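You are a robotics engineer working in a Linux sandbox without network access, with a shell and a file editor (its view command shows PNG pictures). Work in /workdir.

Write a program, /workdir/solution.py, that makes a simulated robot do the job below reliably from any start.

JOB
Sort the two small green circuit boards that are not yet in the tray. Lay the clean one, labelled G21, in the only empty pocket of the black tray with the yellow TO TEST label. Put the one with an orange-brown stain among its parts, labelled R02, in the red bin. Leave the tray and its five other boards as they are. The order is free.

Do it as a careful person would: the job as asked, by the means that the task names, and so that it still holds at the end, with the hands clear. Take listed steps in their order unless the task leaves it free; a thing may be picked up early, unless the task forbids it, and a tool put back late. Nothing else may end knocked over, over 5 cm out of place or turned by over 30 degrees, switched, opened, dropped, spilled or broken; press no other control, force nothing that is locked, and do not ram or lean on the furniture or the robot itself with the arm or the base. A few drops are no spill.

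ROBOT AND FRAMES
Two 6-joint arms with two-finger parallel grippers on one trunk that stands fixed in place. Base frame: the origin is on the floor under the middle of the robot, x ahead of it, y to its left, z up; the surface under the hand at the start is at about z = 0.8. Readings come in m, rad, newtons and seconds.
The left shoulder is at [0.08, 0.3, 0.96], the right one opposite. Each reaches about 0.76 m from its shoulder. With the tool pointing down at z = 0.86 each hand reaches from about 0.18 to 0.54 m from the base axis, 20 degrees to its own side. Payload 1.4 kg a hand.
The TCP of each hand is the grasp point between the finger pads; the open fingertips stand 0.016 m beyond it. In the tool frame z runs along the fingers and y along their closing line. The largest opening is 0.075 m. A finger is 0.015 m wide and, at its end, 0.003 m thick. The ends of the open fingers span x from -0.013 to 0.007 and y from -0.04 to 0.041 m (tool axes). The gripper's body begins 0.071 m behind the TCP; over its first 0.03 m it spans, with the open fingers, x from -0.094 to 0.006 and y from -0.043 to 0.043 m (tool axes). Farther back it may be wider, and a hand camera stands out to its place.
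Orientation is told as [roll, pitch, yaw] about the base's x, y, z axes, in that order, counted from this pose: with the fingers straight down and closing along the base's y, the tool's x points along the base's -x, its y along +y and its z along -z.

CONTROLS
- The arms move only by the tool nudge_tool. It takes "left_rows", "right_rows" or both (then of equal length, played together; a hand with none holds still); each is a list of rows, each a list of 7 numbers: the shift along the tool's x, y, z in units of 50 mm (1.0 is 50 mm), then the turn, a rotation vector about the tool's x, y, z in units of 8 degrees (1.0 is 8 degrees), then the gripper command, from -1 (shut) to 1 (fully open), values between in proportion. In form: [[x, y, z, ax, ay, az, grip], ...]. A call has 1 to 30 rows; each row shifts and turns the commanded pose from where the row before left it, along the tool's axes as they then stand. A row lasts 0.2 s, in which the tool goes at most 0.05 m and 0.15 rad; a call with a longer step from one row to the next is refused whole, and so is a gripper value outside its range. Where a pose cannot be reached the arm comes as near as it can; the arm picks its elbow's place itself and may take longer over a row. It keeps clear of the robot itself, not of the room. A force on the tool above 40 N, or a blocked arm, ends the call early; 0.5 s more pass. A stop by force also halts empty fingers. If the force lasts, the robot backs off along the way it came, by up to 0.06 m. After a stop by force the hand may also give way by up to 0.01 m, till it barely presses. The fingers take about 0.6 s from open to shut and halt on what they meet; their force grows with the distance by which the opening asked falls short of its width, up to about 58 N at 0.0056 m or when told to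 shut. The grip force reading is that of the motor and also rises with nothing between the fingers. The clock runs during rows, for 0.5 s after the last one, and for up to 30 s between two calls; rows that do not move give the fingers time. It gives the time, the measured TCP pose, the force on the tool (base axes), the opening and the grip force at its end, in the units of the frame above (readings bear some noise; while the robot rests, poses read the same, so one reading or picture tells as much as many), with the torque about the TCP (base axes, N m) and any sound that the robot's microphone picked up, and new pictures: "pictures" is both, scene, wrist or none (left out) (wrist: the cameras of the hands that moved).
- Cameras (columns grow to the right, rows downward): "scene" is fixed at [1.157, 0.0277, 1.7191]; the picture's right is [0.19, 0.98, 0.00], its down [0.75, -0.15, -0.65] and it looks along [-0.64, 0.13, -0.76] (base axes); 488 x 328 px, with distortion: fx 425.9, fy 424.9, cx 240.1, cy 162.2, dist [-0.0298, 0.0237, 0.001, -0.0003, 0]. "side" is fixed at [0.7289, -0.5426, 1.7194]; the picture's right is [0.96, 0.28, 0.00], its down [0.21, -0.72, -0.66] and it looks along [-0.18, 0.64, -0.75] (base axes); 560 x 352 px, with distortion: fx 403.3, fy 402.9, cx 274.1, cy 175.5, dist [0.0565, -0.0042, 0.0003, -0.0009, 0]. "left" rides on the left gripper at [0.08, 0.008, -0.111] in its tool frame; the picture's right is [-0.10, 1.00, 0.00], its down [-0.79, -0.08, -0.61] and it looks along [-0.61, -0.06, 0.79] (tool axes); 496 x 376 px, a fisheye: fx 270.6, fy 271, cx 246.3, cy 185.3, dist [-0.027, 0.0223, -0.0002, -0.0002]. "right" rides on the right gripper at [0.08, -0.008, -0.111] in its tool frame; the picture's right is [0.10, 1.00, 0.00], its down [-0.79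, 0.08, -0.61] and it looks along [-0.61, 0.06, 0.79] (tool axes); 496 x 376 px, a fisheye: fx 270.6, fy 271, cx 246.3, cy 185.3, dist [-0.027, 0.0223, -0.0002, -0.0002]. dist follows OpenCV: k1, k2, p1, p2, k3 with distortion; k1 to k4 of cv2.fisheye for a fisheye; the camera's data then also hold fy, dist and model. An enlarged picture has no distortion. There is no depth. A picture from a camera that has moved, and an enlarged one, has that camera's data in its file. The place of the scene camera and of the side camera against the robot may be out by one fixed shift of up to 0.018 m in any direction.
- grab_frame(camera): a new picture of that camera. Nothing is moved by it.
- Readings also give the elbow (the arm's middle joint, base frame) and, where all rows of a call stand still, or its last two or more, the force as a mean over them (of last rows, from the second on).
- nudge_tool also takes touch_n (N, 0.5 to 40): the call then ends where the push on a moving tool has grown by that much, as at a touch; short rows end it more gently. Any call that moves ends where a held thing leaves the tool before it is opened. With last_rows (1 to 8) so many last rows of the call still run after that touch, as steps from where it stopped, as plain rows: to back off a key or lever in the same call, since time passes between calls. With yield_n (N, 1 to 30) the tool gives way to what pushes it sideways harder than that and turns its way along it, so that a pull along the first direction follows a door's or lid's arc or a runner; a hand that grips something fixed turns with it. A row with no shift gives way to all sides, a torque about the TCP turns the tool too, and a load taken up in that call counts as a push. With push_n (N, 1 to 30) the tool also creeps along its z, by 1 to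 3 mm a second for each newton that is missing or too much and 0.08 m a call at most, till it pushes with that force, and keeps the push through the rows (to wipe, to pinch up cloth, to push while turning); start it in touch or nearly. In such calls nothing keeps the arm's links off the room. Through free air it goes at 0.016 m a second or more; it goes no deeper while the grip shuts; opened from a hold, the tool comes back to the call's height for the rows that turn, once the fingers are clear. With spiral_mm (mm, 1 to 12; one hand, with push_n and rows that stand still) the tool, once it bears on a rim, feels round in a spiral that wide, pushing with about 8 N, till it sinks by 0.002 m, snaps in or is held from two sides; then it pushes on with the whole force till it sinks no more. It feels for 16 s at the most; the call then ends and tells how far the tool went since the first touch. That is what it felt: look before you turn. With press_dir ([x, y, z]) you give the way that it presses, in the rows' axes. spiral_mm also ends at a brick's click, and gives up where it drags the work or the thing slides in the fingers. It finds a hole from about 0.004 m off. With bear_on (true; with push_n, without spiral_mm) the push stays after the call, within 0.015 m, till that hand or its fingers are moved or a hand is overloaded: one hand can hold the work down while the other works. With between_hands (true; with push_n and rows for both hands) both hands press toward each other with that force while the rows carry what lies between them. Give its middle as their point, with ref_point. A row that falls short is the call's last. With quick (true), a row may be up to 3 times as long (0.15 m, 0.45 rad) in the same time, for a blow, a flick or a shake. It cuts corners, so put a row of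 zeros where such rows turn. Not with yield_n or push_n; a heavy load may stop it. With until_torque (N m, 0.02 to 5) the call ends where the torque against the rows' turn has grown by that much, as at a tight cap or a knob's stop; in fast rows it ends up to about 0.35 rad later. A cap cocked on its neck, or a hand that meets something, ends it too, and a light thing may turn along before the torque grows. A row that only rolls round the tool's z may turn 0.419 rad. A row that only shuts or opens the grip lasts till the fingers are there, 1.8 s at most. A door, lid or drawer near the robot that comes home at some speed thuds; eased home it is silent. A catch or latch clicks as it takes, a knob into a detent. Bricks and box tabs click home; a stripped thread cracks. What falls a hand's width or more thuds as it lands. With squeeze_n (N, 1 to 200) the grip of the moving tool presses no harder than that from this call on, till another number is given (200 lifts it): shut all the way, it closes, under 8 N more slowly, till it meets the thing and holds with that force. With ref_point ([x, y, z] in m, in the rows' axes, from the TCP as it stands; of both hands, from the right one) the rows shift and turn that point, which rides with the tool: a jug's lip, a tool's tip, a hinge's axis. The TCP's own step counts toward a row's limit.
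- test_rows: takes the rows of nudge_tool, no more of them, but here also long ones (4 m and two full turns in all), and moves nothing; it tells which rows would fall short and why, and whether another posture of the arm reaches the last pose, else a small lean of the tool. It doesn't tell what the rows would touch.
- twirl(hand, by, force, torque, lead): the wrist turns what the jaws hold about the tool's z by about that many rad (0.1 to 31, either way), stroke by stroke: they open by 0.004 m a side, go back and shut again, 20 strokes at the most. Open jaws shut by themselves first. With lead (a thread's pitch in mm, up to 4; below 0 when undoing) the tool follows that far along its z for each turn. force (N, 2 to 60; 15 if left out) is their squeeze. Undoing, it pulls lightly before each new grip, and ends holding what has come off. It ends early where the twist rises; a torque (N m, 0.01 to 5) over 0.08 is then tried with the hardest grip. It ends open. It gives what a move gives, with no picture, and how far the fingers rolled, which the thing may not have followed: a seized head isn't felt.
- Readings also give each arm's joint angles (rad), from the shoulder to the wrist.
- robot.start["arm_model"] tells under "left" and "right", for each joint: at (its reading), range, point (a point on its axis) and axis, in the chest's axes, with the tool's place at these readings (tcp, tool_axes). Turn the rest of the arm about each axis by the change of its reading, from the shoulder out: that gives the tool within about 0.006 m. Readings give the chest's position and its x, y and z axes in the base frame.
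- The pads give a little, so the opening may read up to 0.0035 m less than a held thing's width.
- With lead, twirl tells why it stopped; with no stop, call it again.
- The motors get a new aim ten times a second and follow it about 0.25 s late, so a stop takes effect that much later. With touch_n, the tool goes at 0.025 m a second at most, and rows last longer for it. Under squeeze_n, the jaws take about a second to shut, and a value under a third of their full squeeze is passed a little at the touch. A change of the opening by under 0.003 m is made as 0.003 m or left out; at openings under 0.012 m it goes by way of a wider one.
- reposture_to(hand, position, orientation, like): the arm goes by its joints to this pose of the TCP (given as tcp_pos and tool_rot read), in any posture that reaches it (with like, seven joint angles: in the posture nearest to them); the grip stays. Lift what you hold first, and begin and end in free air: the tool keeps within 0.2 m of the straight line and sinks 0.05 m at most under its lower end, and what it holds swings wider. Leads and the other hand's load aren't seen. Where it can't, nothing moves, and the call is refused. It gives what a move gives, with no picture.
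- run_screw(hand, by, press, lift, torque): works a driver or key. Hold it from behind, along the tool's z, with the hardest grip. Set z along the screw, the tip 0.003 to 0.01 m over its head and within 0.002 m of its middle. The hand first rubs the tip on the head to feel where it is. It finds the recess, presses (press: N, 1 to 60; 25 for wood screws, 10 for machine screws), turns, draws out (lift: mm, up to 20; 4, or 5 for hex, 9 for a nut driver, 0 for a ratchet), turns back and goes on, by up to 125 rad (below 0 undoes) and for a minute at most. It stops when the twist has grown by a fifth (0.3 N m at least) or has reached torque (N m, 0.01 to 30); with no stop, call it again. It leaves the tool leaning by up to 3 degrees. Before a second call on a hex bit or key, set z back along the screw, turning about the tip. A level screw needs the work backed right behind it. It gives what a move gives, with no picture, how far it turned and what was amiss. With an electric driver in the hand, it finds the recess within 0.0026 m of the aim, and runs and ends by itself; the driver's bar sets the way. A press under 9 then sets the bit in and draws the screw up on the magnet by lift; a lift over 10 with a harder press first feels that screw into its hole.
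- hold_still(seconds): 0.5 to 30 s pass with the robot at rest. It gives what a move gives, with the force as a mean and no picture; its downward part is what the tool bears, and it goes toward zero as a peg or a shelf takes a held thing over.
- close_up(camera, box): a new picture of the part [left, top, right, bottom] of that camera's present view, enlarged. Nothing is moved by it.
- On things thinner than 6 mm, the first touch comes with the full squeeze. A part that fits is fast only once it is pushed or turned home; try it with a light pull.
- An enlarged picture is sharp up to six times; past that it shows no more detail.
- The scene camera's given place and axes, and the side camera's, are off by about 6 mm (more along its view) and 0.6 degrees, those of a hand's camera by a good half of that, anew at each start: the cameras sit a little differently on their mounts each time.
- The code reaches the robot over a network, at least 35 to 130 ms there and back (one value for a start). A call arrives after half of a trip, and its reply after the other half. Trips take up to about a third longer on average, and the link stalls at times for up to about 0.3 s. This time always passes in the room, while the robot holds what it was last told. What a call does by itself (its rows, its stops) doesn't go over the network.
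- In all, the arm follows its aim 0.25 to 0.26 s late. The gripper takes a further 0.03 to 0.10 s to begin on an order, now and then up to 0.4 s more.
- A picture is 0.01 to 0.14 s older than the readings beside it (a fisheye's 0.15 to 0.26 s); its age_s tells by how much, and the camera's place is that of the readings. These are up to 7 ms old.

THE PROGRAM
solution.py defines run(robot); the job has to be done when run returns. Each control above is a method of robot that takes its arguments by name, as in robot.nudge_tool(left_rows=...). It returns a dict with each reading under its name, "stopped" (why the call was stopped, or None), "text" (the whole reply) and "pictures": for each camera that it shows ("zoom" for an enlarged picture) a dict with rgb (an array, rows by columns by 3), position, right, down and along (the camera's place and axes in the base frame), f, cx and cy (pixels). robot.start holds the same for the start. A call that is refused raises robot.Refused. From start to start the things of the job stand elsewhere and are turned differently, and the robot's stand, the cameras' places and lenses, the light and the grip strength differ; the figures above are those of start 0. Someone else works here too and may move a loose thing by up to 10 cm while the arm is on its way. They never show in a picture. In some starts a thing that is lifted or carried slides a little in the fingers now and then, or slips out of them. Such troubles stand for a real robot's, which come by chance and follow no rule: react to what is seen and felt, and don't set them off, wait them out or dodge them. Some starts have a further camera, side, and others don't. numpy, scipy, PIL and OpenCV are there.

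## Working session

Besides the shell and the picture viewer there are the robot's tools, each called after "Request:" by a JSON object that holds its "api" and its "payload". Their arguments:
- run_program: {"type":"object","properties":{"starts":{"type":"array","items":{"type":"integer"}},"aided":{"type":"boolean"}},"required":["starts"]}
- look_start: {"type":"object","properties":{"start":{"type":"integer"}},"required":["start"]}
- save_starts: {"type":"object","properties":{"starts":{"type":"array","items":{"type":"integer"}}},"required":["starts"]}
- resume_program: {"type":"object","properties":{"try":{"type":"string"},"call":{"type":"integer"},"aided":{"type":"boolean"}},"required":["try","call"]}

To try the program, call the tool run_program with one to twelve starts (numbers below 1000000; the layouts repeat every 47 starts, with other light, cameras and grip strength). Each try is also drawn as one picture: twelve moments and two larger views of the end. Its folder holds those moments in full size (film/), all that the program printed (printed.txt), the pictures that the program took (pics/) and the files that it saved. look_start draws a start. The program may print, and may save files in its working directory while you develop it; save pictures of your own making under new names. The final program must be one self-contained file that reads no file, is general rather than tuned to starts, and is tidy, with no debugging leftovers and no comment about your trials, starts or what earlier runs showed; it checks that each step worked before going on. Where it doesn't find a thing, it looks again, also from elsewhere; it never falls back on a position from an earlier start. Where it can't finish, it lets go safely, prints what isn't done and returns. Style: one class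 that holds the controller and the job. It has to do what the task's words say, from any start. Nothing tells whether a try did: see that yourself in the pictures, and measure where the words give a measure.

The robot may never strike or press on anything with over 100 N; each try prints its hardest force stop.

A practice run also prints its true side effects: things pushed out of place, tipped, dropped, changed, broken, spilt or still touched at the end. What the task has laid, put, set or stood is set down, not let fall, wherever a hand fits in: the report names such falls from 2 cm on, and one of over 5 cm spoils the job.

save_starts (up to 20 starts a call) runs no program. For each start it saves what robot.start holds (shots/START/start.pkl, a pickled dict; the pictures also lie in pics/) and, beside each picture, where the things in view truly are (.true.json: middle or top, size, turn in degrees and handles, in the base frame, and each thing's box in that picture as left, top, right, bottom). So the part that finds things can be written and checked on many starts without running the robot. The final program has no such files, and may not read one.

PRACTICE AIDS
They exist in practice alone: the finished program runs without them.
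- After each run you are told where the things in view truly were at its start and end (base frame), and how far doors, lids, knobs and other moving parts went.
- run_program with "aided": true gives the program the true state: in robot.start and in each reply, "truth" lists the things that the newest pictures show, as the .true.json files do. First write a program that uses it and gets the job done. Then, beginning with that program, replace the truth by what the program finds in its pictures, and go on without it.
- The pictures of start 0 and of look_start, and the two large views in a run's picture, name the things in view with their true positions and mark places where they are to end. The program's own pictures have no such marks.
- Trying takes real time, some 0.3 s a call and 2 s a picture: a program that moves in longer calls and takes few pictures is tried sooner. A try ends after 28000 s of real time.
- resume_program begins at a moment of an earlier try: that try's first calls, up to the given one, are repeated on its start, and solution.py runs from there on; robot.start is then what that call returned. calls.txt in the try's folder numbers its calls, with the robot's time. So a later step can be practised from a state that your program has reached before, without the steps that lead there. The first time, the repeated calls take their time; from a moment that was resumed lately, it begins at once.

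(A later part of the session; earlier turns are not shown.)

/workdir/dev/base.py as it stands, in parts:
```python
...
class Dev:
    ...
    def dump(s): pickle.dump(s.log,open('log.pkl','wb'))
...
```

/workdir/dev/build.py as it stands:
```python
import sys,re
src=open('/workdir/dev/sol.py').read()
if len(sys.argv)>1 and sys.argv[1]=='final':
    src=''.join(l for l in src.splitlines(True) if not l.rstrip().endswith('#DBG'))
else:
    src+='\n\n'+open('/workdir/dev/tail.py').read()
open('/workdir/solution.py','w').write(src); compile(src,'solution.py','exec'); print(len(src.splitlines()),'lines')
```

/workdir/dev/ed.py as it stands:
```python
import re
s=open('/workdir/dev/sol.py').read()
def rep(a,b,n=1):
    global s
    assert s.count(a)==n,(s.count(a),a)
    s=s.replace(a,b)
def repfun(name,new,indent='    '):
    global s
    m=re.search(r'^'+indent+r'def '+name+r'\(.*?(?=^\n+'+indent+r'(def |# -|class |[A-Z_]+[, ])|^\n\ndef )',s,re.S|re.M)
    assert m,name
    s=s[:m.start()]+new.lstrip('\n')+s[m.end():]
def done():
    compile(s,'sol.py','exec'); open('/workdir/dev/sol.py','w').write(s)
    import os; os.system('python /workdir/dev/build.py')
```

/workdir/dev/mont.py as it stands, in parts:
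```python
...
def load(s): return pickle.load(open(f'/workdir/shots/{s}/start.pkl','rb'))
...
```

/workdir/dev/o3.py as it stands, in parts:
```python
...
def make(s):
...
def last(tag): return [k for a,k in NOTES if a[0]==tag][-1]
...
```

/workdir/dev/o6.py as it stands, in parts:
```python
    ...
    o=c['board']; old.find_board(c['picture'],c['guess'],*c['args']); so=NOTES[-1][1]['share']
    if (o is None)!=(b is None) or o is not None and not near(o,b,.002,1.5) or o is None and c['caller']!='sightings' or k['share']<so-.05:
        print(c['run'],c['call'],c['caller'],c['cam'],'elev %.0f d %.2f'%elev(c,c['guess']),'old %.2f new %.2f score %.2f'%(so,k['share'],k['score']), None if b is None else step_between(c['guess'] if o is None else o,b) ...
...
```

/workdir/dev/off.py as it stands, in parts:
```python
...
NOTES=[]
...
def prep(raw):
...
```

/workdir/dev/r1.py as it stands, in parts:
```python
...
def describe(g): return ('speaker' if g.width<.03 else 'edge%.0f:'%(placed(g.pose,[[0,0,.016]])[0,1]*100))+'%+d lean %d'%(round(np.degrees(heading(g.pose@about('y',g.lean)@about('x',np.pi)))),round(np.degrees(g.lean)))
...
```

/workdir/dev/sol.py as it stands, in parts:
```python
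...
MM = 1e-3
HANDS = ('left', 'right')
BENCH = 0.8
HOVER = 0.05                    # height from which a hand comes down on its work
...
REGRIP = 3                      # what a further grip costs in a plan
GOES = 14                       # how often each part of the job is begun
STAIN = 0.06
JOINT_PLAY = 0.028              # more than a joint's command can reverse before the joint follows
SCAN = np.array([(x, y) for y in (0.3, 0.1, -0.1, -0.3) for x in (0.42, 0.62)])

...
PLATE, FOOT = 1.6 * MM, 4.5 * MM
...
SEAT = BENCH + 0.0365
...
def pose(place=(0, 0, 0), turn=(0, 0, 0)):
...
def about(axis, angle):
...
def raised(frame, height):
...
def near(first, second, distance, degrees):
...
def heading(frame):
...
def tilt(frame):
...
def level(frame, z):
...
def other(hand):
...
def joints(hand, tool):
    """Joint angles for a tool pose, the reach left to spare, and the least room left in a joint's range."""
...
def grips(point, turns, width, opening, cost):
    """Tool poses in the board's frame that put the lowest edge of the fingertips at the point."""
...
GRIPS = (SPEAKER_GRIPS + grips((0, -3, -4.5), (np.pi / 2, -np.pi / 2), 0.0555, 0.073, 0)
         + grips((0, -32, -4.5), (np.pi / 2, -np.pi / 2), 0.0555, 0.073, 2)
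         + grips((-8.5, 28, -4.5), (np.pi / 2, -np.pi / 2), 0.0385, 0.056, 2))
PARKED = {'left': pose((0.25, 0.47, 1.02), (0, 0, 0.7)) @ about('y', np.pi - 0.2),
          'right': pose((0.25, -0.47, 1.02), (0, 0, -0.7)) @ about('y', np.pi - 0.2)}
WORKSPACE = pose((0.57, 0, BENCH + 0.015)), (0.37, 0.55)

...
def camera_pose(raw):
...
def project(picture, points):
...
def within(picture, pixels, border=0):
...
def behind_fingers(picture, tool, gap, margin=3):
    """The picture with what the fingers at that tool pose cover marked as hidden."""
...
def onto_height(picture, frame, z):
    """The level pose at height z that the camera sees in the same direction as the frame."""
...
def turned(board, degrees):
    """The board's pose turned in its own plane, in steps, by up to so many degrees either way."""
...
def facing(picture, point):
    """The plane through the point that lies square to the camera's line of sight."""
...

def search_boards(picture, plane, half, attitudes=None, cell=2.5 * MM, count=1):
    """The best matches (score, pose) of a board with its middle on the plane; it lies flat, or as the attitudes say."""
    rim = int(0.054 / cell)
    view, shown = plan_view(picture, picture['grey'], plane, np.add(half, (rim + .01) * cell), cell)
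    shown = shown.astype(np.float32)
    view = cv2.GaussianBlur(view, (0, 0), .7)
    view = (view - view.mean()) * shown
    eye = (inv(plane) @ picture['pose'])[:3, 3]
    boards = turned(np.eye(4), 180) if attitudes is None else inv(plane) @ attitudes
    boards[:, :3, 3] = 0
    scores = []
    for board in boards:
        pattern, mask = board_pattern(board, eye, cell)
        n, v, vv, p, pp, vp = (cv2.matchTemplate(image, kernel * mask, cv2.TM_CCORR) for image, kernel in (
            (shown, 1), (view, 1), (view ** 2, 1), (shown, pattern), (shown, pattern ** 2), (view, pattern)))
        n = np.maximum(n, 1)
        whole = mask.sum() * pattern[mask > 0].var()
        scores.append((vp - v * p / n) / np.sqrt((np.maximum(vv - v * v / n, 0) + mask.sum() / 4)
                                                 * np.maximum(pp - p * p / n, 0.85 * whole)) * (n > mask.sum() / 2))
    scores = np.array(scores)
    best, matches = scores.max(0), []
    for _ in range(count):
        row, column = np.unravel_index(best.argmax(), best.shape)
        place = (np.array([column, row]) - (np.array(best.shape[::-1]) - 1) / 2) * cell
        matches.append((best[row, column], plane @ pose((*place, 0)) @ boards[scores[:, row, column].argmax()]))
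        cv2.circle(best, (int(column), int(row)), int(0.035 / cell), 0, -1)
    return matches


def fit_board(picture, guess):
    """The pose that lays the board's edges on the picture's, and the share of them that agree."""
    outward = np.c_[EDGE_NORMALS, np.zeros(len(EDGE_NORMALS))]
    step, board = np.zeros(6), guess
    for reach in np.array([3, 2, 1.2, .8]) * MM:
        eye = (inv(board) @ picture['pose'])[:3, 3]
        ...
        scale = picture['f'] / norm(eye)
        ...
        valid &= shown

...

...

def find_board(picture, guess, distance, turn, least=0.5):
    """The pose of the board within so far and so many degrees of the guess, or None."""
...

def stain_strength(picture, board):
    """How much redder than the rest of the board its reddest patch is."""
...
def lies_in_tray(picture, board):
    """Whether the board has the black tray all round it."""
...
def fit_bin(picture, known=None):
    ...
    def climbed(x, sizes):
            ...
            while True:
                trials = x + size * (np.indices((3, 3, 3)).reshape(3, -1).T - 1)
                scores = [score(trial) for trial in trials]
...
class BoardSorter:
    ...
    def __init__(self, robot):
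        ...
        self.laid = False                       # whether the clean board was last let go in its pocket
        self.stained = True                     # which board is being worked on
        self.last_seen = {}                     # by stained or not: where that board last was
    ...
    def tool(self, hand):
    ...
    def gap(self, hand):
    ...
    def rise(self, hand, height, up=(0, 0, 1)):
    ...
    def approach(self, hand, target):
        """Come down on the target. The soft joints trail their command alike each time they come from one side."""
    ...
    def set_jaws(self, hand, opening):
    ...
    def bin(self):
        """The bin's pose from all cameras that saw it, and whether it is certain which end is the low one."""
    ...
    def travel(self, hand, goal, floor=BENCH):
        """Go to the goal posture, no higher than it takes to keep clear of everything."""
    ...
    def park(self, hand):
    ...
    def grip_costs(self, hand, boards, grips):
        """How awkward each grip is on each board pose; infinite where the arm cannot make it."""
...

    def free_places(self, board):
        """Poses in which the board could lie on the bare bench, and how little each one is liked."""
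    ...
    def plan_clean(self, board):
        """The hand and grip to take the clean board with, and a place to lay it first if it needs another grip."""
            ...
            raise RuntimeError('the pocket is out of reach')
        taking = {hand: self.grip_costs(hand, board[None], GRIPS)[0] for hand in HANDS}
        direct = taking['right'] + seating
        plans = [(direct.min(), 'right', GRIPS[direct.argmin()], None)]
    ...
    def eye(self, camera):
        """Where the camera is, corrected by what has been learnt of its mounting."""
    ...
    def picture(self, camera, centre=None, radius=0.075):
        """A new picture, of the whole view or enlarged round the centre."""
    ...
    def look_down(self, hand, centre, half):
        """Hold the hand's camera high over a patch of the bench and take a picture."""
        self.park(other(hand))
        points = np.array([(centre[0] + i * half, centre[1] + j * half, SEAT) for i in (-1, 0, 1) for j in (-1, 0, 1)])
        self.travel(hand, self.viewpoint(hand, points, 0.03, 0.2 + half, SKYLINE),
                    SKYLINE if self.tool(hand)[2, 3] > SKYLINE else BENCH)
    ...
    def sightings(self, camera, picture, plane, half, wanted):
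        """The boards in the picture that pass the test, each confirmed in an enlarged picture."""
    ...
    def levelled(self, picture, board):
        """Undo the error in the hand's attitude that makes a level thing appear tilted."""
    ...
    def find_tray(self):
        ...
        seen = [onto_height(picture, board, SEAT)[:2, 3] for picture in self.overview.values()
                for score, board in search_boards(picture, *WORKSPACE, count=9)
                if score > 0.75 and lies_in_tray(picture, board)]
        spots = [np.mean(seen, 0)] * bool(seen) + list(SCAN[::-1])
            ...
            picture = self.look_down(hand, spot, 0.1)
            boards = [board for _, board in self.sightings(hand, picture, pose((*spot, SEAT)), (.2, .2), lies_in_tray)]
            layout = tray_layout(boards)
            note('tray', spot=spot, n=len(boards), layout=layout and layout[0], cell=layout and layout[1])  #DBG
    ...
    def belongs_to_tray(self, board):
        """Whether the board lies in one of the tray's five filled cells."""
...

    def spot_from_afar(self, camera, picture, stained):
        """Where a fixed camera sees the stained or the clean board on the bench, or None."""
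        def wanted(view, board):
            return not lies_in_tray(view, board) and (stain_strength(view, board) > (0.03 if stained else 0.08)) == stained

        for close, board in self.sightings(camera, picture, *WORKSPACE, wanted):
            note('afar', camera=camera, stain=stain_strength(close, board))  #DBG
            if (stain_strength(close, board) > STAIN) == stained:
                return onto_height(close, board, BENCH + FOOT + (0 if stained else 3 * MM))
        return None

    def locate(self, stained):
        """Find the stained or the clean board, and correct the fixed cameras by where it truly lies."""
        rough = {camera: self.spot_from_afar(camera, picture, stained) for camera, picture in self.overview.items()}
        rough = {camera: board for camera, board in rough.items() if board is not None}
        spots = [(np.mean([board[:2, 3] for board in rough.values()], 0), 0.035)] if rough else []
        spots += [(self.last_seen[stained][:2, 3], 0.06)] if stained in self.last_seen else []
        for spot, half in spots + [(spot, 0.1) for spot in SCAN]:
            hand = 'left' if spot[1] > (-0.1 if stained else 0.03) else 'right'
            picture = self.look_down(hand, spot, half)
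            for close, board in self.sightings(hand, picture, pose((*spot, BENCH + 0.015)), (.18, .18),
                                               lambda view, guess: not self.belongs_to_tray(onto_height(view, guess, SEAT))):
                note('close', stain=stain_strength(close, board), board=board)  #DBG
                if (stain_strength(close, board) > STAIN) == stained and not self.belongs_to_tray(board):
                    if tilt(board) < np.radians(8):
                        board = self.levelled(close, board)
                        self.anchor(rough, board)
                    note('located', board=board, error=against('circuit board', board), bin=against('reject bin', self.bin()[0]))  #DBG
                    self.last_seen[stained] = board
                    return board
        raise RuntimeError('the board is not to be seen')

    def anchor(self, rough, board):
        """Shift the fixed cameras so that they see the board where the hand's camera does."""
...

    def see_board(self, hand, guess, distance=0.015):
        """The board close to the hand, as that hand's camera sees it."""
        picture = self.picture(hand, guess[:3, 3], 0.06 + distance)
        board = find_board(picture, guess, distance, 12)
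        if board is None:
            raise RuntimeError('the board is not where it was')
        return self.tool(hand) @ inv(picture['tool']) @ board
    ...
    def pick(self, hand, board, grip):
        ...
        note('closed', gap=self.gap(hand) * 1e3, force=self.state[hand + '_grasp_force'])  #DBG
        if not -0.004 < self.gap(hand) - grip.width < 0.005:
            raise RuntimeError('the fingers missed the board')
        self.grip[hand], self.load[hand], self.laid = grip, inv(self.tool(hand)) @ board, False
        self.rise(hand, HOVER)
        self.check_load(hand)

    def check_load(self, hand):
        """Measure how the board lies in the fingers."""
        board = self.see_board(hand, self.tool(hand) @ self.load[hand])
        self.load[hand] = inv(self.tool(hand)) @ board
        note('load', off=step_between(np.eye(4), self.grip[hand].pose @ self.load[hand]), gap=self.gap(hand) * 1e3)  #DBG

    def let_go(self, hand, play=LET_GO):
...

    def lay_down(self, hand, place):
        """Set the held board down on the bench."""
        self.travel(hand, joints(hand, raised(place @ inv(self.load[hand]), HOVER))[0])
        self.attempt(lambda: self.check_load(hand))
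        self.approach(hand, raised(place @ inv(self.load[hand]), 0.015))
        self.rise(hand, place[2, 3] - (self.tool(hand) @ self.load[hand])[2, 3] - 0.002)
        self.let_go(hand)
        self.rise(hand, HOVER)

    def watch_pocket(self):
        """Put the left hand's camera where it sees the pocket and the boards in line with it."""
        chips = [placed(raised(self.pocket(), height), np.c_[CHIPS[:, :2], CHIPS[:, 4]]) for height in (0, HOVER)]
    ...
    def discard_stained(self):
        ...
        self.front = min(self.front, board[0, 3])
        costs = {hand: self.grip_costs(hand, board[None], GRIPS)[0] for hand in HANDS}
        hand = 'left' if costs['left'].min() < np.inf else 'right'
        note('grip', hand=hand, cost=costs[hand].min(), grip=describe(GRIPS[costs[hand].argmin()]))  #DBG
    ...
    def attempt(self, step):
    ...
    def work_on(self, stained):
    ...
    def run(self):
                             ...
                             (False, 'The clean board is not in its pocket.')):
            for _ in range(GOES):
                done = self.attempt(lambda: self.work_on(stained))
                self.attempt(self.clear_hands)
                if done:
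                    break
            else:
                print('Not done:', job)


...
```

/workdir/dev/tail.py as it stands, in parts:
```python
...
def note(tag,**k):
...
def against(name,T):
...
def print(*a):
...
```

```bash
cd /workdir/runs; for r in 009* 010* 011*; do echo $r $(grep -e ' load ' -e slipped -e ' closed' $r/notes.txt | sed -e 's/ load off=//' -e 's/ gap=.*//' -e 's/PRINT.*/SLIP/' -e 's/closed//'| cut -c1-60 | tr '\n' ' ' | cut -c1-900); done
```

```text
009_start2 32 34(-0.2 -2.8 -0.1|-0.9 -0.1 -0.1) 69 71(-0.2 -2.0 -0.4|0.0 -0.1 -0.0) 73(-0.2 -1.8 -0.6|-0.0 0.1 -0.1) 98 100(2.4 -0.1 -0.6|0.0 -0.7 -0.2) 102(2.6 -0.1 -0.5|0.0 -0.8 -0.1)
009_start3 33 35(-0.1 -1.8 -1.1|-1.0 -0.7 -0.2) 69 71(-0.3 -0.5 -0.6|-0.9 -0.8 -0.5) 73(-0.3 -0.5 -0.7|-0.9 -0.7 -0.5)
010_start0 34 36(-0.4 0.0 -1.4|-0.8 0.5 0.1) 69 71(-0.4 0.7 -1.6|-0.3 0.0 0.4) 73(-0.4 0.9 -1.7|-0.4 0.2 0.3) 103 105(3.1 -0.1 -1.5|-0.9 -2.1 3.5) 107(3.2 -0.1 -1.5|-0.9 -2.4 3.6) 126(3.2 -0.1 -1.5|-0.9 -2.4 3.6) 137(3.0 -0.1 -1.6|-0.9 -2.1 3.5) 175 176 SLIP 202 204(3.9 -0.4 -2.0|0.4 -1.0 -0.0) 206(3.7 -0.5 -2.1|0.3 -0.8 -0.2) 218(3.9 -0.4 -2.1|0.3 -0.6 -0.2) 250 252(3.6 -0.5 -1.4|-0.9 -1.1 0.2) 254(3.5 -0.5 -1.4|-0.9 -1.0 0.1) 266(3.5 -0.5 -1.4|-0.9 -0.9 -0.3) 301 303(0.6 -0.4 -2.1|0.3 0.0 0.1) 305(0.4 -0.4 -2.1|0.4 -0.7 0.4) 315(0.6 -0.5 -2.1|0.2 0.1 -0.1) 353 354 SLIP 379 381(4.4 -0.4 -1.8|-0.0 -0.8 0.3) 382 SLIP
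010_start1 53 55(0.2 1.0 -0.7|0.0 -0.3 -0.3) 90 92(-0.1 -0.9 -1.2|-0.5 -0.2 0.1) 94(-0.1 -1.3 -1.0|-0.4 -0.6 0.1) 120 122(2.8 0.0 -1.3|0.1 -1.8 -0.4) 124(3.1 0.0 -1.2|0.1 -1.6 -0.3) 136(3.1 -0.0 -1.2|0.2 -1.5 -0.4) 173 175(1.6 0.2 -1.4|0.5 -0.8 0.5) 177(1.5 0.2 -1.4|0.4 -1.0 0.7) 189(1.4 0.2 -1.5|0.5 -0.9 0.6) 221 223(0.9 0.0 -1.4|0.4 -0.9 -0.2) 225(0.7 -0.1 -1.5|0.4 -0.7 -0.5) 237(0.9 -0.1 -1.4|0.4 -0.9 -0.3) 272 274(2.3 -0.1 -1.5|0.3 -0.8 -0.5) 276(2.5 -0.1 -1.3|0.4 -1.0 -0.7) 288(2.3 -0.1 -1.4|0.5 -0.9 -0.7) 323 325(1.2 -0.1 -1.4|0.5 -1.0 -0.2) 327(1.1 -0.1 -1.5|0.4 -0.8 -0.3) 339(1.3 -0.1 -1.4|0.5 -0.4 -0.3) 369 371(2.1 0.1 -1.4|0.4 -0.4 0.2) 373(2.0 0.2 -1.5|0.4 -0.6 0.2) 385(2.1 0.2 -1.4|0.4 -0.4 0.3) 415 417(1.4 0.1 -1.6|0.5 -0.2 0.1) 419(1.1 0.2 -1.6|0.4 -0.7 0.2) 438(1.2 0.2 -1.6|0.5 -0.7 0.3)
010_start13 39 41(-0.2 3.7 -1.3|1.2 0.0 0.8)
010_start18 35 37(0.2 0.1 -0.1|0.1 -0.5 0.0)
010_start20 35 37(-0.2 0.7 0.6|-0.0 -0.5 -0.4) 122 124(-0.2 -5.7 -1.0|-0.3 -0.4 -0.2) 126(-0.2 -5.5 -1.1|-0.4 -0.2 -0.1) 152 154(2.2 0.0 -1.8|0.3 -0.4 0.6) 155 SLIP
010_start9 37 39(-0.2 -0.1 -0.9|0.1 -0.1 -0.0)
011_start0 32 34(-0.4 0.2 -1.7|-1.3 0.7 0.2) 65 67(-0.4 0.1 -1.7|-0.4 0.3 0.3) 69(-0.4 -0.4 -1.5|-0.7 0.1 0.2) 98 100(2.4 -0.4 -1.8|0.1 0.2 0.4) 101 SLIP 158 160(2.0 -0.5 -1.3|-0.9 -0.0 0.0) 162(2.1 -0.6 -1.3|-0.9 -0.1 0.1) 188(2.0 -0.5 -1.4|-0.7 -0.0 0.1) 219 221(1.8 -0.6 -1.2|-0.4 -0.2 -0.7) 222 SLIP
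011_start13 38 40(-0.1 3.1 -1.3|0.5 0.4 0.1)
011_start18 53 55(-0.0 -1.7 0.1|0.6 -0.4 -0.2) 89 91(-0.5 -3.2 -1.0|-0.9 -0.1 1.2) 93(-0.5 -3.2 -1.0|-1.0 -0.1 1.2) 120 122(0.4 -0.4 -1.7|0.3 -0.2 -0.2) 124(0.3 -0.4 -1.8|0.2 -0.2 -0.0)
011_start9 36 38(-0.2 -1.4 -0.8|0.1 -0.1 -0.0) 70 72(-0.1 -8.2 -2.4|-1.9 -1.0 -0.4) 74(-0.2 -7.6 -2.5|-1.9 -0.8 -0.1) 102 104(2.5 -0.4 -1.6|0.1 -0.1 -0.6) 106(2.5 -0.3 -1.5|0.2 -0.3 -0.6)
```

```bash
cd /workdir/dev; cat > s1.py <<'EOF'
from off import *
import glob
for f in sorted(glob.glob('/workdir/runs/0*/log.pkl')):
    run=f.split('/')[-2]
    if run<'006': continue
    L=pickle.load(open(f,'rb'))
    for i,e in enumerate(L):
        if len(e)==3 and 'left the tool' in str(e[2].get('stopped')):
            n,k,o=e; prev=[x[2] for x in L[:i] if 'clock' in x[2]][-1]; h='left' if 'left_rows' in k else 'right'
            R=np.array(k[h+'_rows'])
            print(run,i,h,'rows',len(R),'dt %.2f'%(o['clock']-prev['clock']),'gap',prev[h+'_finger_gap'],o[h+'_finger_gap'],'from',prev[h+'_tcp_pos'],np.degrees(prev[h+'_tool_rot']).round(),'to',o[h+'_tcp_pos'],'t=%.0f'%o['clock'])
            print('    ',[l for l in o['text'].split('\n') if not l.startswith(('left_','right_','chest','clock'))])
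EOF
python s1.py | cut -c1-330
```

```text
008_start3 40 left rows 16 dt 9.10 gap 0.0553 0.0235 from [0.3285, 0.2544, 0.8399] [-1.  2. -1.] to [0.4877, 0.2187, 0.9825] t=51
     ["left joints allow a turn about the tool's z of: [2.618, -1.571]", 'heard: thud', 'stopped in row 11 (left hand): the held thing left the tool; the commanded pose is now the measured one']
008_start3 127 right rows 13 dt 2.90 gap 0.024 0.0008 from [0.4244, -0.0049, 0.8473] [ -5.   2. -60.] to [0.4286, -0.0534, 0.9061] t=160
     ["right joints allow a turn about the tool's z of: [0.698, -3.491]", 'stopped in row 5 (right hand): the held thing left the tool; the commanded pose is now the measured one']
008_start3 156 right rows 13 dt 2.90 gap 0.024 0.0 from [0.4317, -0.0197, 0.8506] [ -5.  -9. -57.] to [0.4365, -0.0451, 0.9075] t=197
     ["right joints allow a turn about the tool's z of: [0.524, -3.491]", 'stopped in row 4 (right hand): the held thing left the tool; the commanded pose is now the measured one']
008_start3 246 right rows 11 dt 3.00 gap 0.024 0.0 from [0.3732, -0.0487, 0.8535] [-3.  6.  0.] to [0.3939, -0.0948, 0.9104] t=310
     ["right joints allow a turn about the tool's z of: [1.571, -2.618]", 'stopped in row 5 (right hand): the held thing left the tool; the commanded pose is now the measured one']
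010_start0 175 right rows 3 dt 2.00 gap 0.0238 0.0 from [0.576, -0.0058, 0.8222] [  3. -40.  -2.] to [0.5648, -0.0131, 0.8421] t=225
     ["right joints allow a turn about the tool's z of: [1.571, -2.618]", 'stopped in row 3 (right hand): the held thing left the tool; the commanded pose is now the measured one']
010_start0 353 right rows 3 dt 2.10 gap 0.0242 0.0 from [0.5776, -0.0021, 0.8224] [  4. -41.  -2.] to [0.5678, -0.009, 0.8421] t=465
     ["right joints allow a turn about the tool's z of: [1.571, -2.618]", 'stopped in row 3 (right hand): the held thing left the tool; the commanded pose is now the measured one']
010_start0 381 right rows 11 dt 2.30 gap 0.0238 0.0 from [0.5554, -0.0167, 0.8377] [  0. -37.   3.] to [0.6081, -0.0768, 0.9196] t=503
     ["right joints allow a turn about the tool's z of: [1.571, -2.443]", 'stopped in row 6 (right hand): the held thing left the tool; the commanded pose is now the measured one']
010_start20 154 right rows 12 dt 3.20 gap 0.0237 0.0006 from [0.5079, -0.0787, 0.8501] [  0. -14.  40.] to [0.5533, -0.2044, 0.9211] t=221
     ["right joints allow a turn about the tool's z of: [2.094, -1.92]", 'stopped in row 8 (right hand): the held thing left the tool; the commanded pose is now the measured one']
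011_start0 100 right rows 13 dt 2.40 gap 0.0242 0.0 from [0.5296, 0.0276, 0.8428] [ -0. -37.  -4.] to [0.5875, -0.045, 0.9041] t=143
     ["right joints allow a turn about the tool's z of: [1.571, -2.618]", 'stopped in row 7 (right hand): the held thing left the tool; the commanded pose is now the measured one']
011_start0 221 right rows 11 dt 2.70 gap 0.0242 0.0 from [0.5671, -0.0076, 0.8443] [ -0. -37.   1.] to [0.6067, -0.0608, 0.9099] t=326
     ["right joints allow a turn about the tool's z of: [1.571, -2.443]", 'stopped in row 6 (right hand): the held thing left the tool; the commanded pose is now the measured one']
```

```bash
cd /workdir/dev; cat > e3.py <<'EOF'
from ed import *
rep('''         + grips((-8.5, 28, -4.5), (np.pi / 2, -np.pi / 2), 0.0385, 0.056, 2))
''','''         + grips((-8.5, 28, -4.5), (np.pi / 2, -np.pi / 2), 0.0385, 0.056, 2)
         + grips((20, -16, -4.5), (0, np.pi), 0.0515, 0.069, 2)
         + grips((-8.4, 27, 0), np.radians([45, 135, 225, 315]), 0.0245, 0.05, 12))
''')
rep('''def search_boards(''','''def wobbled(board, degrees):
    """The board's pose turned by so many degrees about each of its axes, in every combination."""
    return board @ pose(turn=np.radians(degrees) * NEIGHBOURHOOD)


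def search_boards(''')
rep('''trials = x + size * (np.indices((3, 3, 3)).reshape(3, -1).T - 1)''','''trials = x + size * NEIGHBOURHOOD''')
rep('''SCAN = np''','''NEIGHBOURHOOD = np.indices((3, 3, 3)).reshape(3, -1).T - 1
SCAN = np''')
rep('''def fit_board(''','''def search_tumbled(picture, centre, half, count):
    """The best matches (score, pose) of a board that leans in any way."""
    plane = facing(picture, centre)
    leans = [about('z', way) @ about('x', np.radians(degrees)) for degrees, ways in ((0, 1), (28, 7), (46, 11), (62, 15))
             for way in np.arange(ways) * 2 * np.pi / ways]
    attitudes = plane @ np.concatenate([turned(lean, 180)[::2] for lean in leans])
    return [(score, facing(picture, board[:3, 3]) @ inv(plane) @ pose(centre - board[:3, 3]) @ board)
            for score, board in search_boards(picture, plane, (half, half), attitudes, count=count)]


def fit_board(''')
rep('''def stain_strength(''','''def find_tumbled(picture, guess):
    """The pose of a board whose attitude is only roughly known, or None."""
    for degrees in (14, 14, 7, 7):
        guess = search_boards(picture, facing(picture, guess[:3, 3]), (.01, .01), wobbled(guess, degrees), 1.5 * MM)[0][1]
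    return find_board(picture, guess, 0.006, 0)


def stain_strength(''')
done()
EOF
python e3.py
cat > o9.py <<'EOF'
from off import *
from replay import *
L=pickle.load(open('/workdir/runs/010_start20/log.pkl','rb'))
true=np.array([.52,-.157,.842])
for i,(n,k,o) in enumerate(L):
    if n=='grab_frame' and i>156 and k['camera'] in HANDS and i<300:
        raw=o['pictures'][k['camera']]; p=prep(raw); tool=p['pose']@inv(inv(pose(L[0][2][k['camera']+'_tcp_pos'])@about('y',np.pi))@camera_pose(L[0][2]['pictures'][k['camera']]))
        p=behind_fingers(p,tool,.075)
        if not within(p,project(p,true),20): continue
        t=time.time(); M=search_tumbled(p,true+(.04,.05,0),.15,9); t=time.time()-t
        print(i,k['camera'],'eye',p['pose'][:3,3],'%.1fs'%t,' '.join('%.2f%s'%(s,'*' if norm(b[:3,3]-true)<.04 else '') for s,b in M))
        for s,b in M:
            if norm(b[:3,3]-true)<.04:
                f=find_tumbled(p,b); print('    ',b[:3,3],b[:3,2],'%.0f'%np.degrees(heading(b)),'->',NOTES[-1][1],None if f is None else (f[:3,3],f[:3,2],np.degrees(heading(f))))
                if i==168:
                    z=prep(L[169][2]['pictures']['zoom']); f=find_tumbled(z,b); print('   zoom',NOTES[-1][1],None if f is None else (f[:3,3],f[:3,2],np.degrees(heading(f)))); pickle.dump(f,open('lean20.pkl','wb'))
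EOF
OMP_NUM_THREADS=1 python o9.py
```

```text
1409 lines
168 right eye [ 0.521 -0.19   1.129] 1.5s 0.80* 0.74 0.72 0.71 0.71 0.70 0.68 0.68 0.67
     [ 0.519 -0.152  0.823] [-0.18   0.8    0.573] -169 -> {'share': np.float64(0.9144736842105263), 'score': np.float32(0.82606256)} (array([ 0.521, -0.155,  0.839]), array([-0.249,  0.834,  0.491]), np.float64(-165.46297871447186))
   zoom {'share': np.float64(0.8486842105263158), 'score': np.float32(0.85679203)} (array([ 0.521, -0.156,  0.841]), array([-0.257,  0.835,  0.485]), np.float64(-164.98364939042472))
180 left eye [0.563 0.167 1.167] 1.4s 0.76 0.74 0.72 0.71 0.70 0.70 0.70 0.69 0.66
185 right eye [ 0.404 -0.137  1.169] 1.5s 0.77* 0.72 0.71 0.71 0.70 0.69 0.67 0.66 0.63
     [ 0.532 -0.154  0.824] [0.016 0.886 0.463] -168 -> {'share': np.float64(0.9210526315789473), 'score': np.float32(0.7808475)} (array([ 0.529, -0.149,  0.84 ]), array([-0.265,  0.819,  0.509]), np.float64(-164.69918061976333))
189 right eye [ 0.534 -0.123  1.163] 1.4s 0.83* 0.77 0.75 0.71 0.69 0.67 0.67 0.67 0.65
     [ 0.525 -0.159  0.837] [-0.172  0.911  0.376] -166 -> {'share': np.float64(1.0), 'score': np.float32(0.8979588)} (array([ 0.526, -0.157,  0.837]), array([-0.256,  0.829,  0.497]), np.float64(-165.57358814645332))
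194 right eye [ 0.395 -0.337  1.17 ] 1.3s 0.79 0.76 0.75 0.75 0.74 0.74 0.73 0.73 0.73
239 right eye [ 0.63  -0.35   1.133] 1.4s 0.79 0.75 0.74* 0.72 0.71 0.71 0.70* 0.69 0.69
     [ 0.524 -0.129  0.833] [-0.699 -0.565  0.438] -131 -> {'share': np.float64(0.23684210526315788), 'score': np.float32(0.64613646)} None
     [ 0.486 -0.15   0.824] [0.431 0.523 0.735] -68 -> {'share': np.float64(0.1513157894736842), 'score': np.float32(0.5900903)} None
254 right eye [ 0.411 -0.141  1.161] 1.4s 0.82* 0.80 0.77 0.76 0.74 0.73 0.68 0.68 0.67
     [ 0.534 -0.149  0.825] [-0.426  0.703  0.569] -154 -> {'share': np.float64(0.993421052631579), 'score': np.float32(0.8475681)} (array([ 0.526, -0.148,  0.848]), array([-0.254,  0.826,  0.503]), np.float64(-165.48233781857965))
258 right eye [ 0.537 -0.131  1.165] 1.4s 0.81* 0.75 0.75 0.72 0.69 0.68 0.67 0.67 0.66
     [ 0.525 -0.159  0.836] [-0.168  0.901  0.4  ] -166 -> {'share': np.float64(0.9795918367346939), 'score': np.float32(0.87406397)} (array([ 0.526, -0.157,  0.841]), array([-0.262,  0.829,  0.495]), np.float64(-165.24021084180524))
264 right eye [ 0.391 -0.314  1.171] 1.4s 0.78 0.75 0.74 0.74 0.73 0.73 0.73 0.73 0.72
281 right eye [ 0.639 -0.355  1.136] 1.4s 0.79 0.74 0.73 0.73 0.72 0.72 0.70* 0.69 0.69
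     [ 0.486 -0.151  0.825] [0.442 0.521 0.731] -68 -> {'share': np.float64(0.18421052631578946), 'score': np.float32(0.6071591)} None
284 left eye [0.391 0.35  1.176] 1.4s 0.75 0.75 0.71 0.70 0.70 0.69 0.68 0.68* 0.67
     [ 0.53  -0.119  0.843] [-0.526  0.738 -0.423] 17 -> {'share': np.float64(0.17763157894736842), 'score': np.float32(0.56625587)} None
294 right eye [ 0.397 -0.122  1.16 ] 1.4s 0.82 0.81* 0.77 0.76 0.73 0.70 0.68 0.67 0.66*
     [ 0.534 -0.149  0.827] [-0.44   0.738  0.512] -155 -> {'share': np.float64(0.9605263157894737), 'score': np.float32(0.859264)} (array([ 0.526, -0.147,  0.846]), array([-0.26 ,  0.821,  0.509]), np.float64(-164.9929539077643))
     [ 0.503 -0.171  0.81 ] [-0.944 -0.224  0.242] -82 -> {'share': np.float64(0.2631578947368421), 'score': np.float32(0.5957322)} None
298 right eye [ 0.543 -0.138  1.162] 1.4s 0.84* 0.75 0.72 0.69 0.69 0.68 0.67 0.67 0.66
     [ 0.525 -0.162  0.835] [-0.16   0.896  0.415] -166 -> {'share': np.float64(0.9539473684210527), 'score': np.float32(0.8749682)} (array([ 0.527, -0.159,  0.836]), array([-0.252,  0.828,  0.5  ]), np.float64(-165.61619207818796))
```

```bash
cd /workdir/dev; cat > e4.py <<'EOF'
from ed import *
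import ed,re
ed.s=re.sub(r'def search_tumbled\(.*?\n\n\n(?=def fit_board)','',ed.s,flags=re.S)
repfun('find_tumbled','''
def flat_boards(picture, plane, half, least=0.58):
    """Rough poses of what may be boards lying on the plane."""
    return [board for score, board in search_boards(picture, plane, half, count=9) if score > least]


def tumbled_boards(picture, centre, half):
    """The poses of the boards round the centre, however they lean."""
    plane = facing(picture, centre)
    leans = [about('z', 2 * np.pi * way / ways) @ about('x', np.radians(degrees))
             for degrees, ways in ((0, 1), (28, 7), (46, 11), (62, 15)) for way in range(ways)]
    attitudes = plane @ np.concatenate([turned(lean, 180)[::2] for lean in leans])
    for _, board in search_boards(picture, plane, half, attitudes, count=16):
        screen = facing(picture, board[:3, 3])
        board = screen @ inv(plane) @ pose(centre - board[:3, 3]) @ board
        for degrees in (14, 14, 7, 7):
            board = search_boards(picture, facing(picture, board[:3, 3]), (.01, .01), wobbled(board, degrees), 1.5 * MM)[0][1]
        board = find_board(picture, board, 0.006, 0)
        if board is not None:
            yield board
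''',indent='')
repfun('sightings','''
    def confirmed(self, camera, guesses):
        """Of the guesses those that an enlarged picture shows to be boards: that picture, and the board's pose."""
        for guess in guesses:
            close = self.picture(camera, guess[:3, 3])
            board = find_board(close, guess, 0.012, 18)
            if board is not None:
                yield close, board
''')
rep('''                for score, board in search_boards(picture, *WORKSPACE, count=9)
                if score > 0.75 and lies_in_tray(picture, board)]''','''                for board in flat_boards(picture, *WORKSPACE, 0.75) if lies_in_tray(picture, board)]''')
rep('''            boards = [board for _, board in self.sightings(hand, picture, pose((*spot, SEAT)), (.2, .2), lies_in_tray)]
''','''            guesses = [board for board in flat_boards(picture, pose((*spot, SEAT)), (.2, .2)) if lies_in_tray(picture, board)]
            boards = [board for _, board in self.confirmed(hand, guesses)]
''')
repfun('spot_from_afar','''
    def spot_from_afar(self, camera, picture, stained):
        """Where a fixed camera sees the stained or the clean board on the bench, or None."""
        guesses = [board for board in flat_boards(picture, *WORKSPACE) if not lies_in_tray(picture, board)
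                   and (stain_strength(picture, board) > (0.03 if stained else 0.08)) == stained]
        for close, board in self.confirmed(camera, guesses):
            note('afar', camera=camera, stain=stain_strength(close, board))  #DBG
            if (stain_strength(close, board) > STAIN) == stained:
                return onto_height(close, board, BENCH + FOOT + (0 if stained else 3 * MM))
        return None

    def loose_boards(self, picture, spot):
        """What may be loose boards in a picture of the spot: first those that lie flat, then any others."""
        centre, half = np.r_[spot, BENCH + 0.02], (0.18, 0.18)
        for board in flat_boards(picture, pose(centre), half):
            if not self.belongs_to_tray(onto_height(picture, board, SEAT)):
                yield board
        yield from (board for board in tumbled_boards(picture, centre, half) if not self.belongs_to_tray(board))
''')
repfun('locate','''
    def locate(self, stained):
        """Find the stained or the clean board, and correct the fixed cameras by where it truly lies."""
        rough = {camera: self.spot_from_afar(camera, picture, stained) for camera, picture in self.overview.items()}
        rough = {camera: board for camera, board in rough.items() if board is not None}
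        spots = [(np.mean([board[:2, 3] for board in rough.values()], 0), 0.035)] if rough else []
        spots += [(self.last_seen[stained][:2, 3], 0.06)] if stained in self.last_seen else []
        spots += [(spot, 0.1) for spot in sorted(SCAN, key=lambda spot: norm(spot - spots[0][0]) if spots else 0)]
        for spot, half in spots:
            hand = 'left' if spot[1] > (-0.1 if stained else 0.03) else 'right'
            for close, board in self.confirmed(hand, self.loose_boards(self.look_down(hand, spot, half), spot)):
                note('close', stain=stain_strength(close, board), board=board)  #DBG
                if (stain_strength(close, board) > STAIN) == stained and not self.belongs_to_tray(board):
                    if tilt(board) < np.radians(8):
                        board = self.levelled(close, board)
                        board[2, 3] = max(board[2, 3], BENCH + FOOT)
                        self.anchor(rough, board)
                    note('located', board=board, error=against('circuit board', board), bin=against('reject bin', self.bin()[0]))  #DBG
                    self.last_seen[stained] = board
                    return board
        raise RuntimeError('the board is not to be seen')
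''')
# setbacks, patience
rep('''        taking = {hand: self.grip_costs(hand, board[None], GRIPS)[0] for hand in HANDS}
''','''        taking = self.taking_costs(board)
''')
rep('''        costs = {hand: self.grip_costs(hand, board[None], GRIPS)[0] for hand in HANDS}
''','''        costs = self.taking_costs(board)
''')
rep('''    def free_places(''','''    def taking_costs(self, board):
        return {hand: self.grip_costs(hand, board[None], GRIPS)[0] + self.setbacks[hand] for hand in HANDS}

    def free_places(''')
rep('''        self.stained = True   ''','''        self.setbacks = dict.fromkeys(HANDS, 0) # a further cost for each grip that is like one that has just failed
        self.patience = PATIENCE
        self.stained = True   ''')
rep('''        self.park(other(hand))
        self.set_jaws(hand, grip.opening)
''','''        self.setbacks[hand] += np.array([2 * near(grip.pose, alike.pose, 0.01, 12) for alike in GRIPS])
        self.park(other(hand))
        self.set_jaws(hand, grip.opening)
''')
rep('''        if not -0.004 < self.gap(hand) - grip.width < 0.005:''','''        if not grip.width - 0.004 < self.gap(hand) < grip.opening - 0.006:''')
rep('''        self.rise(hand, HOVER)
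        self.check_load(hand)

    def check_load(self, hand):
        """Measure how the board lies in the fingers."""
        board = self.see_board(hand, self.tool(hand) @ self.load[hand])
''','''        self.rise(hand, HOVER)
        self.check_load(hand, 0.03, 54)
        self.setbacks, self.patience = dict.fromkeys(HANDS, 0), PATIENCE

    def check_load(self, hand, distance=0.015, turn=12):
        """Measure how the board lies in the fingers."""
        board = self.see_board(hand, self.tool(hand) @ self.load[hand], distance, turn)
''')
rep('''    def see_board(self, hand, guess, distance=0.015):''','''    def see_board(self, hand, guess, distance=0.015, turn=12):''')
rep('''        board = find_board(picture, guess, distance, 12)
        if board is None:
            raise RuntimeError('the board is not where''','''        board = find_board(picture, guess, distance, turn)
        if board is None:
            raise RuntimeError('the board is not where''')
rep('''GOES = 14                       # how often each part of the job is begun
''','''GOES, PATIENCE = 16, 6          # the most goes at a board, and the most in a row that fail to lift it
''')
rep('''            for _ in range(GOES):
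                done = self.attempt(lambda: self.work_on(stained))
                self.attempt(self.clear_hands)
                if done:
                    break
            else:
                print('Not done:', job)
''','''            self.patience = PATIENCE
            for _ in range(GOES):
                self.patience -= 1
                done = self.attempt(lambda: self.work_on(stained))
                self.attempt(self.clear_hands)
                if done or not self.patience:
                    break
            if not done:
                print('Not done:', job)
''')
repfun('lay_down','''
    def lay_down(self, hand, place):
        """Set the held board down on the bench at the place, turned as it has come to lie in the fingers."""
        place = level(place @ self.grip[hand].pose @ self.load[hand], place[2, 3])
        self.travel(hand, joints(hand, raised(place @ inv(self.load[hand]), HOVER))[0])
        self.attempt(lambda: self.check_load(hand))
        self.approach(hand, raised(place @ inv(self.load[hand]), 0.015))
        self.rise(hand, place[2, 3] - (self.tool(hand) @ self.load[hand])[2, 3] - 0.002)
        self.let_go(hand)
        self.rise(hand, HOVER)
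''')
rep('''        self.check_load(hand)
        self.watch_pocket()
        for _ in range(4):
''','''        self.check_load(hand)
        self.watch_pocket()
        for _ in range(4):
            if not near(self.grip[hand].pose @ self.load[hand], np.eye(4), 0.012, 10):
                raise RuntimeError('the board has shifted in the fingers')
''')
done()
EOF
python e4.py; cat > o10.py <<'EOF'
from o3 import *
b,T=make(20); B=pickle.load(open('lean20.pkl','rb'))
for dx in [(0,0,0),(.01,0,0),(0,.01,0),(0,-.01,0),(0,0,-.008)]:
  X=pose(dx)@B
  for h in HANDS:
    c=b.grip_costs(h,X[None],GRIPS)[0]; print(dx,h,[(sol.describe(GRIPS[i]),round(c[i],1)) for i in np.argsort(c)[:5] if c[i]<1e9])
t=time.time(); h,g,place=b.plan_clean(B); print(last('plan'),time.time()-t)
EOF
python o10.py
```

```text
1431 lines
(0, 0, 0) left [('speaker+0 lean 10', np.float64(1.3)), ('speaker+0 lean 15', np.float64(1.3)), ('speaker+0 lean 5', np.float64(1.3)), ('speaker+0 lean 20', np.float64(1.3)), ('speaker+0 lean 0', np.float64(1.4))]
(0, 0, 0) right [('speaker+0 lean 25', np.float64(1.5)), ('speaker+0 lean 20', np.float64(1.6)), ('speaker+0 lean 30', np.float64(1.7)), ('speaker+0 lean 35', np.float64(2.0)), ('speaker+0 lean 40', np.float64(2.3))]
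(0.01, 0, 0) left [('speaker+0 lean 10', np.float64(1.3)), ('speaker+0 lean 15', np.float64(1.3)), ('speaker+0 lean 5', np.float64(1.3)), ('speaker+0 lean 20', np.float64(1.3)), ('speaker+0 lean 25', np.float64(1.5))]
(0.01, 0, 0) right [('speaker+0 lean 25', np.float64(1.5)), ('speaker+0 lean 30', np.float64(1.7)), ('speaker+0 lean 35', np.float64(2.0)), ('speaker+0 lean 20', np.float64(2.1)), ('speaker+0 lean 40', np.float64(2.3))]
(0, 0.01, 0) left [('edge-0:-90 lean -5', np.float64(0.3)), ('edge-1:-90 lean -10', np.float64(0.4)), ('speaker+0 lean 5', np.float64(0.6)), ('speaker+0 lean 0', np.float64(0.6)), ('speaker+0 lean 10', np.float64(0.6))]
(0, 0.01, 0) right [('speaker+0 lean 25', np.float64(1.0)), ('speaker+0 lean 30', np.float64(1.3)), ('speaker+0 lean 35', np.float64(1.5)), ('speaker+0 lean 40', np.float64(1.9)), ('speaker+0 lean 45', np.float64(3.0))]
(0, -0.01, 0) left [('speaker+0 lean 15', np.float64(2.4)), ('speaker+0 lean 20', np.float64(2.5)), ('speaker+0 lean 10', np.float64(2.5)), ('speaker+0 lean 25', np.float64(2.6)), ('speaker+0 lean 5', np.float64(2.7))]
(0, -0.01, 0) right [('speaker+0 lean 20', np.float64(2.5)), ('speaker+0 lean 25', np.float64(2.6)), ('speaker+0 lean 30', np.float64(2.9)), ('speaker+0 lean 35', np.float64(3.2)), ('speaker+0 lean 40', np.float64(3.5))]
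(0, 0, -0.008) left [('edge-0:-90 lean -5', np.float64(2.8)), ('edge-1:-90 lean -10', np.float64(2.9)), ('speaker+0 lean 15', np.float64(3.1)), ('speaker+0 lean 20', np.float64(3.1)), ('speaker+0 lean 10', np.float64(3.2))]
(0, 0, -0.008) right [('speaker+0 lean 20', np.float64(3.1)), ('speaker+0 lean 25', np.float64(3.2)), ('speaker+0 lean 30', np.float64(3.4)), ('speaker+0 lean 35', np.float64(3.7)), ('speaker+0 lean 40', np.float64(4.1))]
{'costs': [np.float64(2.426086545710939)], 'hand': 'right', 'grip': 'speaker+0 lean 20', 'place': None, 'n': 720} 0.18659591674804688
```

```bash
cd /workdir/dev; cat > e5.py <<'EOF'
from ed import *
repfun('loose_boards','''
    def loose_boards(self, picture, spot):
        """What may be loose boards in a picture of the spot: first those that lie flat, then any others."""
        for board in flat_boards(picture, pose((*spot, BENCH + 0.015)), (0.18, 0.18)):
            if not self.belongs_to_tray(onto_height(picture, board, SEAT)):
                yield board
        for board in tumbled_boards(picture, np.r_[spot, BENCH + 0.04], (0.18, 0.18)):
            if not self.belongs_to_tray(board):
                yield board
''')
done()
EOF
python e5.py
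```

```text
1432 lines
```

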